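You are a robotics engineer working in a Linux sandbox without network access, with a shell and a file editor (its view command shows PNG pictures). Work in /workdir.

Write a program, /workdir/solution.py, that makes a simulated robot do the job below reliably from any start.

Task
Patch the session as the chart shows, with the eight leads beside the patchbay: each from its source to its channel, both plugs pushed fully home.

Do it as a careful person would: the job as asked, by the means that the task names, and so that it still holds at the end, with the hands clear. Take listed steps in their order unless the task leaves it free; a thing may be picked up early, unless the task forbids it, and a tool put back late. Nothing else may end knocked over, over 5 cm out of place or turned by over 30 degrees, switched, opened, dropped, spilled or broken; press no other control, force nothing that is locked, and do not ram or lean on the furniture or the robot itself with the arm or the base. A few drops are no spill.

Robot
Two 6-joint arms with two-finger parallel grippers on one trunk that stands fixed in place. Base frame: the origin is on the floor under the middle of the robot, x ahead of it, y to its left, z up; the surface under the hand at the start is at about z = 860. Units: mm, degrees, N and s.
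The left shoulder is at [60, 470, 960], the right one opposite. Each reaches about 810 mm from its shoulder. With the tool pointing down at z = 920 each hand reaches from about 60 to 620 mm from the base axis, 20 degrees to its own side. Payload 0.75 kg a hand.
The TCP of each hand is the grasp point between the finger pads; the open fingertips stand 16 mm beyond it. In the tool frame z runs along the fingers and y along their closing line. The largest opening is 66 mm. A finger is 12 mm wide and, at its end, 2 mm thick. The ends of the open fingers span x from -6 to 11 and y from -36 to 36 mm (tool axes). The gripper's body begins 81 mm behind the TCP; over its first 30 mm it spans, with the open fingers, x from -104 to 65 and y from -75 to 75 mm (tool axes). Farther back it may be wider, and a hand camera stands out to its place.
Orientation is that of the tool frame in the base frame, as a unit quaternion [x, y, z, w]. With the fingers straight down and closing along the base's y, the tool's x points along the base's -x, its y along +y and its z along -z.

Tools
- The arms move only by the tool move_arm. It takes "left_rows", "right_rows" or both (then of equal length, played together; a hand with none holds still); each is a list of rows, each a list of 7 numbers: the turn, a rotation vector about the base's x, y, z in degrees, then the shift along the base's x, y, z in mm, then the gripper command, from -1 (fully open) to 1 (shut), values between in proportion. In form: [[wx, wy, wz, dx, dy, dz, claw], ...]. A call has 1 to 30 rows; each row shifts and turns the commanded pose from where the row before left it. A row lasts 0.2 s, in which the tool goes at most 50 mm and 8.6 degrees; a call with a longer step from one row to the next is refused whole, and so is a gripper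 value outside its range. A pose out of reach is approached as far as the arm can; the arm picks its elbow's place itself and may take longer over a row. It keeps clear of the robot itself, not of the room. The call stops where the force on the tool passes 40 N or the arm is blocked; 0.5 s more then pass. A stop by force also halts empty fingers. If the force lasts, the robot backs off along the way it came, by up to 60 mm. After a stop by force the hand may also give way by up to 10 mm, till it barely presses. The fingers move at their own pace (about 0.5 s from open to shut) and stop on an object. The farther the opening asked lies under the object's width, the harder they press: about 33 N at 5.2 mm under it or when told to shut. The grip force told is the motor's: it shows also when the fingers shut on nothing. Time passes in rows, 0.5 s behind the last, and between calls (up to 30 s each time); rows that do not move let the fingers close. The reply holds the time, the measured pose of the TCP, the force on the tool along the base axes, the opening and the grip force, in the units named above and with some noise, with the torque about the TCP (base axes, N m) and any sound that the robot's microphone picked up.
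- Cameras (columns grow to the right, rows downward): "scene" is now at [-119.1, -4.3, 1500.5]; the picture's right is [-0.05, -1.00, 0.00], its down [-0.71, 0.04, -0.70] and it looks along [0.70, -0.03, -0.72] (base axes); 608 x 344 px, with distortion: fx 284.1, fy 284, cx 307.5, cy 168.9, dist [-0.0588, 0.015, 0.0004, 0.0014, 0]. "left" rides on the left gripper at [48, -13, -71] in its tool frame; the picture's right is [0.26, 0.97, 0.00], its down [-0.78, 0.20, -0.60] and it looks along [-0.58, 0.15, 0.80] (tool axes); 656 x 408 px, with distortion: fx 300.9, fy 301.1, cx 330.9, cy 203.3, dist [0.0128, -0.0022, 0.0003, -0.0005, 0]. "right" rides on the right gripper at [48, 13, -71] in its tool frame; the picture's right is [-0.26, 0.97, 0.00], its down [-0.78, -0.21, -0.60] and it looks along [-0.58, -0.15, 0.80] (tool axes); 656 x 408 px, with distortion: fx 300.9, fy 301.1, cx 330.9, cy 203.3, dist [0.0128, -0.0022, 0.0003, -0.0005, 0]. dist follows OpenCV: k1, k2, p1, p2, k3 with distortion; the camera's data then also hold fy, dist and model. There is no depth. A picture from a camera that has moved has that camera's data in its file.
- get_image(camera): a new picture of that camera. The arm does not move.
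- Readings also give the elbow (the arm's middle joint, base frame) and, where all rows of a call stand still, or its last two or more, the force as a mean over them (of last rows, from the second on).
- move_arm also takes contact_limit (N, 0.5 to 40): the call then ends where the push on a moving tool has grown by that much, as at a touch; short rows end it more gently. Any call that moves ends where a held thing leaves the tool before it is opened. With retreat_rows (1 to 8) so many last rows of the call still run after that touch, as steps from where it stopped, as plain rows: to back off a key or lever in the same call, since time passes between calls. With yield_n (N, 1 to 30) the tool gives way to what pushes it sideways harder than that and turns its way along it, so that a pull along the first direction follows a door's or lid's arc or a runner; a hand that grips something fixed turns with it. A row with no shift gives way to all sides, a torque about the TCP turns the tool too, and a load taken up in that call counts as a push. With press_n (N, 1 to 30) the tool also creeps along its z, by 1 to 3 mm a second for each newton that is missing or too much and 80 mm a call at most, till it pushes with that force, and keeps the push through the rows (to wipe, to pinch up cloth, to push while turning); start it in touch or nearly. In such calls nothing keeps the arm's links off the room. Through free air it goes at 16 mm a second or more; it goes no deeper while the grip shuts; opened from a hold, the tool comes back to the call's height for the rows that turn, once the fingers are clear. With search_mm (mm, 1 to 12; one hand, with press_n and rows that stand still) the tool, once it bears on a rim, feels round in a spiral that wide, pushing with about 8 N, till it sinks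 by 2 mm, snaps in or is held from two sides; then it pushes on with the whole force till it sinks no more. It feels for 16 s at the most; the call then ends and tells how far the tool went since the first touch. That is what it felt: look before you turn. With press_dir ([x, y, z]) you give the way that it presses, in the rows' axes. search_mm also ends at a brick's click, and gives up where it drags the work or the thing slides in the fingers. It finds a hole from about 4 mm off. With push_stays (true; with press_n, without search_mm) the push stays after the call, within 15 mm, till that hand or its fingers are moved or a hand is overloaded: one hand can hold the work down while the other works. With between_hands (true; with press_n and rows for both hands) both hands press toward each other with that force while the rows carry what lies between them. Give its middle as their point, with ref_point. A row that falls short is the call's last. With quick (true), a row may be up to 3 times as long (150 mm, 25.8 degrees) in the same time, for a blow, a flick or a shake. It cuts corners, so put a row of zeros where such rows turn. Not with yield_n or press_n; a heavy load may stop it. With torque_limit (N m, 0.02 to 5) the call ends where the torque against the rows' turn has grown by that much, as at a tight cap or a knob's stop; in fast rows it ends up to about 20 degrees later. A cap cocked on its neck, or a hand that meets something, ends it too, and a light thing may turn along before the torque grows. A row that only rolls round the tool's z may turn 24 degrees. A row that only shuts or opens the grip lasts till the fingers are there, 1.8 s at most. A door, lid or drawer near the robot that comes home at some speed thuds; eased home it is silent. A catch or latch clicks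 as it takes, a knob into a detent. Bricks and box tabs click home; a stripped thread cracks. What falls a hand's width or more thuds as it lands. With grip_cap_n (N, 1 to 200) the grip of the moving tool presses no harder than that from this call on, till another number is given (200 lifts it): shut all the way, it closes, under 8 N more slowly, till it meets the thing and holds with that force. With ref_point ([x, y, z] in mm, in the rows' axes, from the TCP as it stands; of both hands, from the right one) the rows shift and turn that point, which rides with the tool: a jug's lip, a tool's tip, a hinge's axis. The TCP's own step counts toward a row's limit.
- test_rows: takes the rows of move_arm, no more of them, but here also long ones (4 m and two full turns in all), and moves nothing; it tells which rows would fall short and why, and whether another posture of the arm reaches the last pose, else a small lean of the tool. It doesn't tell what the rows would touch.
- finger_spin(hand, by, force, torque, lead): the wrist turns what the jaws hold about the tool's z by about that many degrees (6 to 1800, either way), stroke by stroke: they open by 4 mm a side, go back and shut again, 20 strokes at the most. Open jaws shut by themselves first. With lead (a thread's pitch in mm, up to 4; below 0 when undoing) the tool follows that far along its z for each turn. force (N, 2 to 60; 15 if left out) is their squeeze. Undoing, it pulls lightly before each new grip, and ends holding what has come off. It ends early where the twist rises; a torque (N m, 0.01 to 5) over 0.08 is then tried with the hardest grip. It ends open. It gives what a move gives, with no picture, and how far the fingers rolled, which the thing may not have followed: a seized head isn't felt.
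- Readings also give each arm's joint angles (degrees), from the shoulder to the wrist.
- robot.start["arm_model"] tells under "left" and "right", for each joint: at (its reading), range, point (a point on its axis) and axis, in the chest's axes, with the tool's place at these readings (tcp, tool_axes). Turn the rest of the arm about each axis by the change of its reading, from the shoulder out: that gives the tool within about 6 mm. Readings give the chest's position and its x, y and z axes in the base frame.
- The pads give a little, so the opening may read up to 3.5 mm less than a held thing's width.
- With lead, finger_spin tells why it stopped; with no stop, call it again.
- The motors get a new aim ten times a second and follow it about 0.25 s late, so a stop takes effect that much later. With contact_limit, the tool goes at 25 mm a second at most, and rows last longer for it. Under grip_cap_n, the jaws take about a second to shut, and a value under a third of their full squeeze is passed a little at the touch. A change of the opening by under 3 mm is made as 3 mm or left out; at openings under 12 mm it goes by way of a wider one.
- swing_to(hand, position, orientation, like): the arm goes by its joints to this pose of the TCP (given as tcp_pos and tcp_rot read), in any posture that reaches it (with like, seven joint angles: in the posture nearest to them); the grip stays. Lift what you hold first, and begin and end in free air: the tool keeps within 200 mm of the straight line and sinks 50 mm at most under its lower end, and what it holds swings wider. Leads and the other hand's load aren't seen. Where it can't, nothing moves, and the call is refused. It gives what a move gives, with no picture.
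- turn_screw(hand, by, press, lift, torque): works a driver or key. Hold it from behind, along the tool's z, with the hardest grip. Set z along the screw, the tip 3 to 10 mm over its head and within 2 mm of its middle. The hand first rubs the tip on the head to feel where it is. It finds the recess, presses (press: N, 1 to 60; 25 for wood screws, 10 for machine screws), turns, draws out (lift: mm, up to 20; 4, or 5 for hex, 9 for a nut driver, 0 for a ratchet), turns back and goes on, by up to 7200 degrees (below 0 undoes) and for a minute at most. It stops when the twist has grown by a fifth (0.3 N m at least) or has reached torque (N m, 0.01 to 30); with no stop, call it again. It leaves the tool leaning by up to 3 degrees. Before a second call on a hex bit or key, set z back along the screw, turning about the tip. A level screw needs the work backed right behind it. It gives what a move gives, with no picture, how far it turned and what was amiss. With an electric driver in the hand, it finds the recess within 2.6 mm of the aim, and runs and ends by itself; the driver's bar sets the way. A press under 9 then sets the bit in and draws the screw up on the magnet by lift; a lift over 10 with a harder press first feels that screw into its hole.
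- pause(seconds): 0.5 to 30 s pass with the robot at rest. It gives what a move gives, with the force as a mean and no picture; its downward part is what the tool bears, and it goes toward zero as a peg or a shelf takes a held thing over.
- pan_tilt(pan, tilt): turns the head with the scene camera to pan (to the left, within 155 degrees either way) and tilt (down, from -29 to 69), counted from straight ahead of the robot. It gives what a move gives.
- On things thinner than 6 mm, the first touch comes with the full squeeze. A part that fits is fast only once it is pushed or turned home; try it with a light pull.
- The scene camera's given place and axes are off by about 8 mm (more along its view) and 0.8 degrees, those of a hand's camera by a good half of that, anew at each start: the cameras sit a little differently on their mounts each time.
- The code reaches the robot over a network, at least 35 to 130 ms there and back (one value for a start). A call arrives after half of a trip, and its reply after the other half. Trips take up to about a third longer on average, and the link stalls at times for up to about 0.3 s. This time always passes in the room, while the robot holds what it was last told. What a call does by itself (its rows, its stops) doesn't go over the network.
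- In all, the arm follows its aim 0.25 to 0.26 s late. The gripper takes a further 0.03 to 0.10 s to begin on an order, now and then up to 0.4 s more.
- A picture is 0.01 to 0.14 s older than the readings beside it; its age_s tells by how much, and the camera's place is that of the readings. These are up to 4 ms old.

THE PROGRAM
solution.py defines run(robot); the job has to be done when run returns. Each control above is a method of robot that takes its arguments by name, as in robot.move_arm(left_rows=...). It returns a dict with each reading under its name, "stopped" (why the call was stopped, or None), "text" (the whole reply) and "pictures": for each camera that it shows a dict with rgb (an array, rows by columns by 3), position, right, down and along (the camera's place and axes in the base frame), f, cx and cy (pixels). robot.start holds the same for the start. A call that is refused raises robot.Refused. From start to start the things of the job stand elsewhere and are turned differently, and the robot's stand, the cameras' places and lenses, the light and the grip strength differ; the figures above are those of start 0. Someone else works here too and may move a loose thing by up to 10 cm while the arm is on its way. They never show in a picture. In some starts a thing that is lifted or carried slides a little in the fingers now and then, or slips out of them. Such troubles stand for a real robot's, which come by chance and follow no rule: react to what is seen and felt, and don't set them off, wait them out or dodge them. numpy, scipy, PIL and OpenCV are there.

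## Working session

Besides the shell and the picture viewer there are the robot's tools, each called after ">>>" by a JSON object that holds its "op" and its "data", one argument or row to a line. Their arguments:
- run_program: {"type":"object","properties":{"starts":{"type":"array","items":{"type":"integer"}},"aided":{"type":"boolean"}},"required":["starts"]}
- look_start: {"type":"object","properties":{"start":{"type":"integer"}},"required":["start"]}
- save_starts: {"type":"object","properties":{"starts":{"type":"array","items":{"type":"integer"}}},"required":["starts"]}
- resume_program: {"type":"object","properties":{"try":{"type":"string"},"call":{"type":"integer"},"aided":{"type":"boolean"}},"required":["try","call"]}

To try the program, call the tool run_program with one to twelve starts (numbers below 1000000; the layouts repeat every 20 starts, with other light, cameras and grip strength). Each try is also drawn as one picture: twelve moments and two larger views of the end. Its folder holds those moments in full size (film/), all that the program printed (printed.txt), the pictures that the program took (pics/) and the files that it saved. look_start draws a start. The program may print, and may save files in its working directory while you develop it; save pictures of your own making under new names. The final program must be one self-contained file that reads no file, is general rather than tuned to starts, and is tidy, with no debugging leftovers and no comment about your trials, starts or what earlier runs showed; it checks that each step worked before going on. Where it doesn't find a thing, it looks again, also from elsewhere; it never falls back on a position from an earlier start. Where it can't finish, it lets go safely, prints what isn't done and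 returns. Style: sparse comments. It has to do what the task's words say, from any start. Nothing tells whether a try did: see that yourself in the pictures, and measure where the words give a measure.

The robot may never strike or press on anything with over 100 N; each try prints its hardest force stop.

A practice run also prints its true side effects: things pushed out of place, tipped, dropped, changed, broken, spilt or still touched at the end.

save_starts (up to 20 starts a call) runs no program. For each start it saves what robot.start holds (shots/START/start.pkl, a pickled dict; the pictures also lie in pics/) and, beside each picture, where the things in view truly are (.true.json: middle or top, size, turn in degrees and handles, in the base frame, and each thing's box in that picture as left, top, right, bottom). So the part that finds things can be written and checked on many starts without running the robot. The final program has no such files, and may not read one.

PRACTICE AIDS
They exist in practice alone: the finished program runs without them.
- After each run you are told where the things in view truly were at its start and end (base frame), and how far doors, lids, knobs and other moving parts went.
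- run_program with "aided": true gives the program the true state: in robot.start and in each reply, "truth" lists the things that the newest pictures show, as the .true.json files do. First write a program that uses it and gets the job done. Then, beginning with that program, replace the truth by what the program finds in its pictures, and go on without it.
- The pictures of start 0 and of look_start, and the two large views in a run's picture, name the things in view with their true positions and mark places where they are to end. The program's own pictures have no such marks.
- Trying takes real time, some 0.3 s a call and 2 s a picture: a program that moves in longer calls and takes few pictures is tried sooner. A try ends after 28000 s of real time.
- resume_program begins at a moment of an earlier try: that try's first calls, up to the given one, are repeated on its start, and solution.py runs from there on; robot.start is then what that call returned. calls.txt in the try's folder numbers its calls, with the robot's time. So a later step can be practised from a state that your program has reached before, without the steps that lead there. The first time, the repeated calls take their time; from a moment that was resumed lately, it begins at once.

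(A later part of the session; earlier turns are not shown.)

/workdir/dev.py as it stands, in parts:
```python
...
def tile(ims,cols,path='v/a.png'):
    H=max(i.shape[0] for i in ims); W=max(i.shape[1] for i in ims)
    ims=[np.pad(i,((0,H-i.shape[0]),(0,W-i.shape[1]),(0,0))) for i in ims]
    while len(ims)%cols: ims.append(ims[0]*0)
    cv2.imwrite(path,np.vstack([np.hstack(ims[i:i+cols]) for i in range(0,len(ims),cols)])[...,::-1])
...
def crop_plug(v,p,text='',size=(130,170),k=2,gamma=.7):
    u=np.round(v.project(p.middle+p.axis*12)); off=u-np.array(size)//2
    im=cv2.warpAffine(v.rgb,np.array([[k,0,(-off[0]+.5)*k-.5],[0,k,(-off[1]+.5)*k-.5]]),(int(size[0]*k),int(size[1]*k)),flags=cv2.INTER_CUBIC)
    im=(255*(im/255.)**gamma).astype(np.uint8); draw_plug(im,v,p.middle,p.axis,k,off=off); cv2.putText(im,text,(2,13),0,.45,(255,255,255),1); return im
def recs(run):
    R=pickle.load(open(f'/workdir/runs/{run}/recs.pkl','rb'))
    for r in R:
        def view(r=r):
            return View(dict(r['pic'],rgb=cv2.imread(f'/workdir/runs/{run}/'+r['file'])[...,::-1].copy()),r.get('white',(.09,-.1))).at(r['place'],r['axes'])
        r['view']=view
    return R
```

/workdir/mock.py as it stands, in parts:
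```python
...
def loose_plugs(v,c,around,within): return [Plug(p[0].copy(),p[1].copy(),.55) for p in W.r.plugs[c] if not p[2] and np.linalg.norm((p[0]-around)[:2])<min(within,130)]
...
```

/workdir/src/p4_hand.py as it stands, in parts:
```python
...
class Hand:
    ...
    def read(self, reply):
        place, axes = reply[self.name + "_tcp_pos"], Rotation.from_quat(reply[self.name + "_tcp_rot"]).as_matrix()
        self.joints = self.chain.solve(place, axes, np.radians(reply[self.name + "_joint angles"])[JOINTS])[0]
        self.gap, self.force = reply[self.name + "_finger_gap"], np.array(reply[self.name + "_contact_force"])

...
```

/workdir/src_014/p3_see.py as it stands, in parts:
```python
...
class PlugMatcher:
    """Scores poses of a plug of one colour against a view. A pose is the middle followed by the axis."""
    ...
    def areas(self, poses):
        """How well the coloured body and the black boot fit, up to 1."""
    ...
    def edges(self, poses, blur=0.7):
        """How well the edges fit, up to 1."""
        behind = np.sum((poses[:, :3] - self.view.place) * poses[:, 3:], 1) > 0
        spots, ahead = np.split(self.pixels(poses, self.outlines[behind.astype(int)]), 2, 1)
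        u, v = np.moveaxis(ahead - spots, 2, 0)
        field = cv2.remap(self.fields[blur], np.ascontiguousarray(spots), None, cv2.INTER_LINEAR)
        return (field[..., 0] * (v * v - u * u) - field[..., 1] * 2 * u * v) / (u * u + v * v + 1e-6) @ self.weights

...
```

View /workdir/v/a.png

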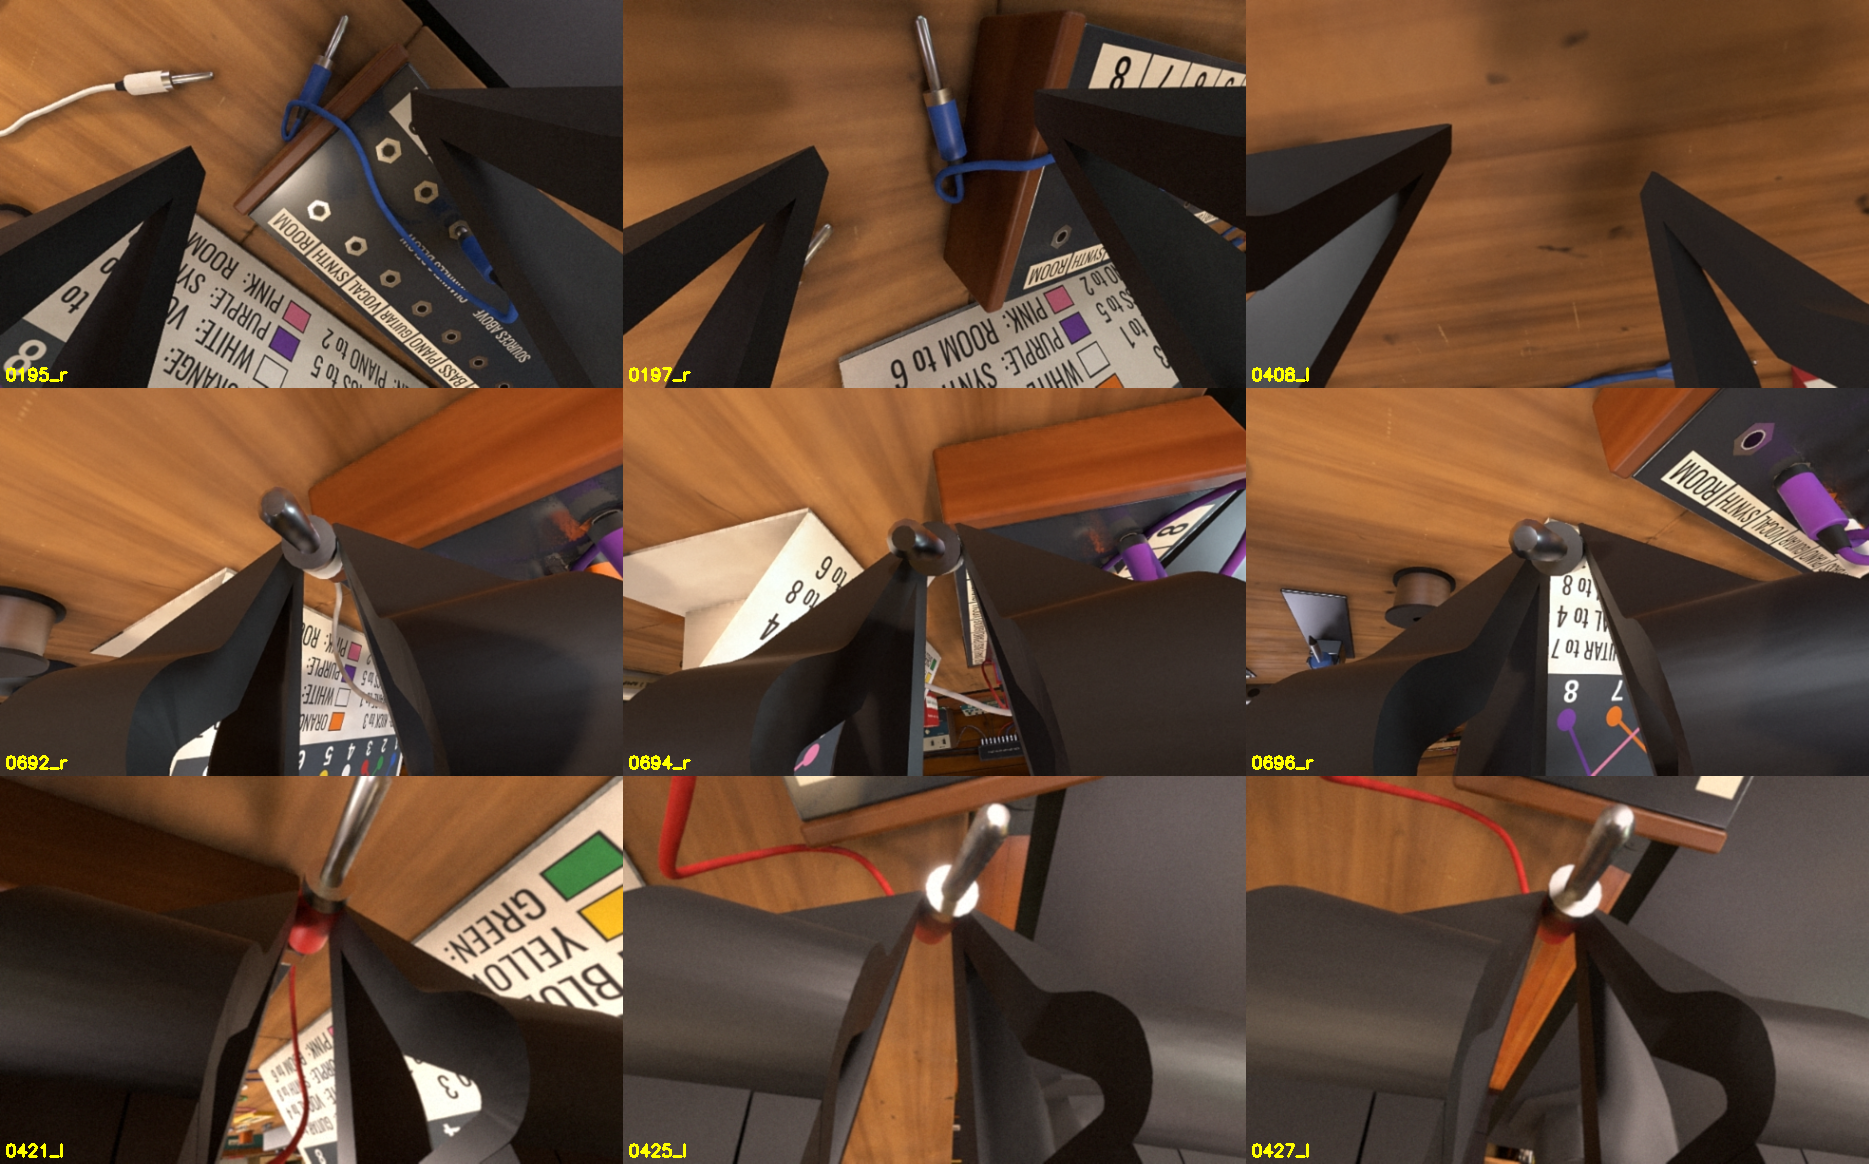

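```bash
cd /workdir; cat > t25.py <<'E'
exec(open('dev.py').read())
R=recs('016_start2')
for n in (191,197,203):
    r=[r for r in R if r['kind']=='look' and int(r['file'][3:7])==n][0]
    v=r['view'](); P=loose_plugs(v,'blue',np.array([-20,-192,-40.]),70); print(n,P)
    M=PlugMatcher(v,'blue'); print(M.like.max(), v.chroma[130,338])
    for p in P:
        q=np.r_[p.middle,p.axis][None]; print(M.edges(q),M.areas(q))
    if n==197: tile([crop_plug(v,p,k=4) for p in P]+[np.dstack([M.like*255]*3).astype(np.uint8)],3)
E
python3 t25.py
```

```text
191 [Plug(middle=array([ -20.87, -190.95,  -43.  ]), axis=array([-0.92, -0.39, -0.  ]), quality=0.3016248047351837)]
1.0 [-0.26  0.54]
[0.26] [0.83]
197 []
0.99999994 [-0.3  0.6]
203 [Plug(middle=array([ -20.79, -190.89,  -43.  ]), axis=array([-0.92, -0.38, -0.  ]), quality=0.31880319118499756)]
1.0 [-0.19  0.45]
[0.26] [0.84]
```

View /workdir/v/a.png

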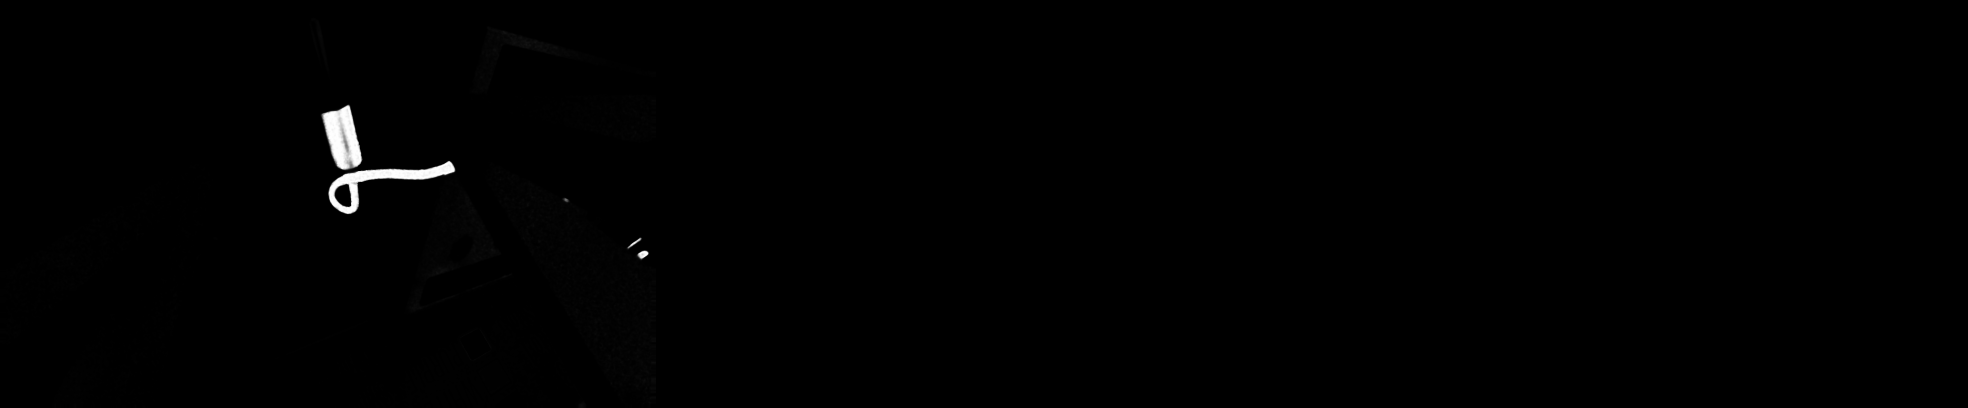

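```bash
cd /workdir && ls && wc -l src/*.py && cat mk.py e.py && cat src/p0_head.py
```

```text
bays.pkl
col.pkl
crop.py
d_tail.py
dev.py
e.py
geo.py
kin.py
lg.sh
mg.py
mk.py
mock.py
mont.py
pics
reg.pkl
runs
sh.py
shots
sm.sh
solution.py
src
src_014
src_old
start0
sub.py
t1.py
t10.py
t11.py
t12.py
t13.py
t14.py
t15.py
t16.py
t17.py
t18.py
t19.py
t2.py
t20.py
t21.py
t22.py
t23.py
t24.py
t25.py
t3.py
t4.py
t5.py
t6.py
t7.py
t8.py
t9.py
tr.py
v
xlib.py
   92 src/p0_head.py
  117 src/p1_bay.py
   58 src/p2_kin.py
  225 src/p3_see.py
  227 src/p4_hand.py
  122 src/p5_job.py
  572 src/p6_job.py
 1413 total
import sys, glob
# mk.py [tail files]: with tails a development build, without the clean one
src=''.join(open(f).read() for f in sorted(glob.glob('/workdir/src/p*.py')))
if len(sys.argv)>1: src+=''.join('\n'+open(f).read() for f in ['/workdir/d_tail.py']+sys.argv[1:] if f!='dev')
else: src=''.join(l for l in src.splitlines(True) if '#DEV' not in l)
open('/workdir/solution.py','w').write(src); compile(src,'solution.py','exec')
def exp(job):
    Dev.most=12; Dev.until=1250
    job.work()
    for hand in job.hands.values(): job.rest(hand)
    job.scene(); print([c for c in CHART if not job.done(c)], Dev.troubles)
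def run(robot): dev_run(robot,exp)
"""Patches eight leads into a desk patchbay as its chart shows."""
from collections import namedtuple
from contextlib import suppress
from copy import copy
from functools import lru_cache
from itertools import product

import cv2
import numpy as np
from scipy.optimize import least_squares
from scipy.spatial.transform import Rotation

UP = np.array([0.0, 0.0, 1.0])


def unit(v):
    return np.asarray(v, float) / np.linalg.norm(v, axis=-1, keepdims=True)


def turn(vector):
    return Rotation.from_rotvec(vector).as_matrix()


def turn_of(matrix):
    return Rotation.from_matrix(matrix).as_rotvec()


def about_z(degrees):
    return turn(UP * np.radians(degrees))


def heading(v):
    return float(np.degrees(np.arctan2(v[1], v[0])))


def wrap(degrees):
    return (degrees + 180.0) % 360.0 - 180.0


class View:
    """A picture, freed of distortion, with the place and axes of its camera in some frame."""

    def __init__(self, picture, white=(0.0, 0.0)):
        self.picture = picture  #DEV
        self.lens = np.array([[picture["f"], 0, picture["cx"]], [0, picture.get("fy", picture["f"]), picture["cy"]], [0, 0, 1]])
        self.size = picture["rgb"].shape[1::-1]
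        maps = cv2.initUndistortRectifyMap(self.lens, np.array(picture.get("dist", np.zeros(5)), float), None,
                                           self.lens, self.size, cv2.CV_32FC1)
        self.rgb = cv2.remap(picture["rgb"], *maps, cv2.INTER_CUBIC, borderMode=cv2.BORDER_REPLICATE)
        self.logs = np.log(cv2.GaussianBlur(self.rgb.astype(np.float32), (0, 0), 0.6) + 8)
        self.chroma = self.logs[..., [0, 2]] - self.logs[..., [1]] - np.float32(white)
        self.place = np.array(picture["position"], float)
        self.axes = Rotation.from_matrix(np.array([picture["right"], picture["down"], picture["along"]], float).T).as_matrix()

    def at(self, place, axes):
        view = copy(self)
        view.place, view.axes = place, axes
        return view

    def within(self, origin, axes):
        return self.at(axes.T @ (self.place - origin), axes.T @ self.axes)

    def project(self, points):
        rays = (np.asarray(points, float) - self.place) @ (self.axes @ self.lens.T)
        return rays[..., :2] / np.maximum(rays[..., 2:], 1.0)

    def ray(self, pixel):
        return unit(self.axes @ np.linalg.solve(self.lens, [*pixel, 1.0]))

    def shows(self, pixels, margin=1):
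        return np.all((pixels >= margin) & (pixels <= np.array(self.size) - 1 - margin), -1)

    def sample(self, image, points):
        """Values of the image at a 2-D array of points; zero where they are out of view."""
        return cv2.remap(image, self.project(points).astype(np.float32), None, cv2.INTER_LINEAR)


def grid(origin, first, second, half_first, half_second, step):
    a = np.arange(-round(half_first / step), round(half_first / step) + 1) * step
    b = np.arange(-round(half_second / step), round(half_second / step) + 1) * step
    return np.asarray(origin, float) + a[:, None, None] * np.asarray(first) + b[None, :, None] * np.asarray(second)


def peak(score):
    """Row and column of the highest value, to a fraction of a cell."""
    i, j = np.unravel_index(np.argmax(score), score.shape)
    place = [float(i), float(j)]
    for axis, (line, k) in enumerate(((score[:, j], i), (score[i], j))):
        if 0 < k < len(line) - 1:
            place[axis] += 0.5 * (line[k - 1] - line[k + 1]) / min(line[k - 1] - 2 * line[k] + line[k + 1], -1e-6)
    return np.array(place), float(score[i, j])
```

```bash
cd /workdir && cat src/p5_job.py
```

```text
CHART = {"red": (1, 3), "blue": (2, 1), "yellow": (3, 5), "green": (4, 2),
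         "orange": (5, 7), "white": (6, 4), "purple": (7, 8), "pink": (8, 6)}
JACKS = list(product(("source", "channel"), range(1, 9)))
# Where a plug's middle lies in the tool's frame when the fingers hold its body, or bear on it from behind.
PAD, BEYOND = np.array([5.5, 0.0, 9.0]), np.array([16.8, 0.0, 28.8])
GRIP_ANGLE, PARKED_DEPTH, HOME_DEPTH, DOUBTED = 28.0, 17.0, TIP - COLLAR, 0.5
SPAN, SURE, ANGLES = 200.0, 0.43, (6.0, 38.0)


def gripped(angle, middle=np.array([4.0, 0.0, 10.0])):
    return Plug(middle, np.array([np.sin(np.radians(angle)), 0.0, np.cos(np.radians(angle))]))


def poised(held, bearing, tip):
    """The tool's pose that holds a plug upright with its tip at a point."""
    axes = upright(bearing, hand_angle(held))
    return tip - axes @ tip_of(held), axes


def wall_spots():
    """Places on the patchbay's front and cheeks, each with the bearing from which a plug is set against it."""
    spots = [(-BAY_HALF[0], y, 0) for y in range(-133, 134, 38)]
    for side in (1, -1):
        spots += [(x, side * BAY_HALF[1], -side * bearing) for x, bearing in ((0, 90), (-30, 90), (-54, 110))]
        spots += [(-BAY_HALF[0], side * 159, side * 20)]
    return spots


def pivoting(held, point, bearing, lean, goal):
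    """Poses that swing a held plug to `goal` degrees from the fingers, its tip pressed against a wall at a point."""
    ahead, poses = about_z(bearing) @ EX, []
    for share in np.linspace(0, 1, 8):
        now = lean * (1 - share ** 2)
        axes, plug = upright(bearing, now), gripped(now + (hand_angle(held) - lean) * (1 - share) + goal * share, held.middle)
        poses.append((point + ahead * (4 - 5 * share) - axes @ (tip_of(plug) - plug.axis * SHAFT_RADIUS), axes))
    return poses


def hand_points(gap):
    """Points on the fingers, the camera and the body of the gripper, in the tool's frame."""
    finger = ((16, 0, 11, 2), (4, -5, 15, 5), (-8, -8, 18, 8), (-20, -10, 22, 11), (-32, -12, 26, 14),
              (-45, -15, 30, 16), (-63, -20, 28, 22))
    points = [(x, k * (gap / 2 + out * share), z)
              for z, back, front, out in finger for x in (back, front) for k in (-1, 1) for share in (0, 1)]
    points += [(x, y, z) for x, z in ((45, -60), (55, -59), (64, -58), (71, -67), (78, -77)) for y in range(-33, 34, 11)]
    points += product((-35, 35), (-42 - gap / 2, 42 + gap / 2), (-81,))
    points += product((-104, -70), (-25, 25), (-105, -135))
    return np.array(points + list(product((-45, 45), (-45, 45), (-200,))), float)


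def outside_rod(points, first, last, radius):
    share = np.clip((points - first) @ (last - first) / np.sum((last - first) ** 2), 0, 1)
    return np.linalg.norm(points - first - share[..., None] * (last - first), axis=-1) - radius


def outside_fixtures(points):
    """Distance from the patchbay's sides, the chart behind it and the things at the back; floors may be touched."""
    x, y, z = np.moveaxis(points, -1, 0)
    bay = np.max([np.abs(x) - BAY_HALF[0], np.abs(y) - BAY_HALF[1], np.where(z > -1.5, z + 8, z)], 0)
    chart = np.max([0.3 * (z + BAY_HEIGHT) - 0.95 * (x - 85), y - 250, -200 - y, z - 250], 0)
    return np.min([bay, chart, np.maximum(200 - x, z - 45), z + BAY_HEIGHT + 10], 0)


def goals_of(colour):
    return list(zip(("source", "channel"), CHART[colour]))


def winding(way):
    """By how many degrees a cord winds round the hand while its plugs, one after the other, go from jack to jack."""
    (first, one), (second, other) = way
    return sum(abs(wrap(heading(jack(*fixed) - jack(*end)) - heading(jack(*fixed) - jack(*start))))
               for start, end, fixed in ((first, one, second), (second, other, one)))


def route(colour, side, seated, reach, barred=()):
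    """The cheapest way for a lead that lies on one side: its cost and, plug by plug, the first jack and the goal.

    A plug that one hand can't bring to its goal is stood loosely in a free jack, from where it is taken on.
    The first plug stays near its own side, so that the second isn't dragged onto the panel."""
    standing, goals = [key for key in seated if seated[key] == colour], goals_of(colour)
    free = [key for key in JACKS if key not in seated and side in reach[key]]
    spots = {key: jack(*key) for key in JACKS}
    crowd = {key: sum(abs(key[1] - other[1]) + (key[0] != other[0]) <= 1 for other in seated) for key in JACKS}

    def stops(index, goal):
        options = []
        for key in standing[index:index + 1] or free:
            drag = np.interp(side * spots[key][1], (-133, 57, 133), (4.3, 0.1, 0)) if index == 0 else 0
            if index == len(standing) and key in barred:
                continue
            if key == goal:
                options.append((drag, key))
            elif key not in goals and reach[key] & reach[goal]:
                way = abs(spots[key][1] - spots[goal][1]) / 400
                options.append((drag + 1.5 + way + 0.25 * crowd[key] + 0.3 * (key[0] == "source"), key))
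        return sorted(options)[:6]

    ways = []
    for one, other in (goals, goals[::-1]):
        for (cost, first), (more, second) in product(stops(0, one), stops(1, other)):
            strain = max(np.linalg.norm(spots[first] - spots[second]) - SPAN, 0)
            if first != second and strain < 37:
                way = [(first, one), (second, other)]
                ways.append((cost + more + strain / 4 + min(winding(way), winding(way[::-1])) / 120, way))
    return min(ways, default=(50, None))


def working_order(places, reach):
    """The order of the leads, given by their distances to the left: inner ones first, unless free jacks would run out."""
    @lru_cache(None)
    def best(left):
        seated = {key: colour for colour in places if colour not in left for key in goals_of(colour)}
        options = []
        for colour in left:
            between = sum(0 < places[other] / places[colour] < 1 for other in left)
            cost, rest = best(tuple(other for other in left if other != colour))
            options.append((cost + 4 * between + route(colour, np.sign(places[colour]), seated, reach)[0], (colour,) + rest))
        return min(options, default=(0, ()))

    return best(tuple(places))[1]
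```

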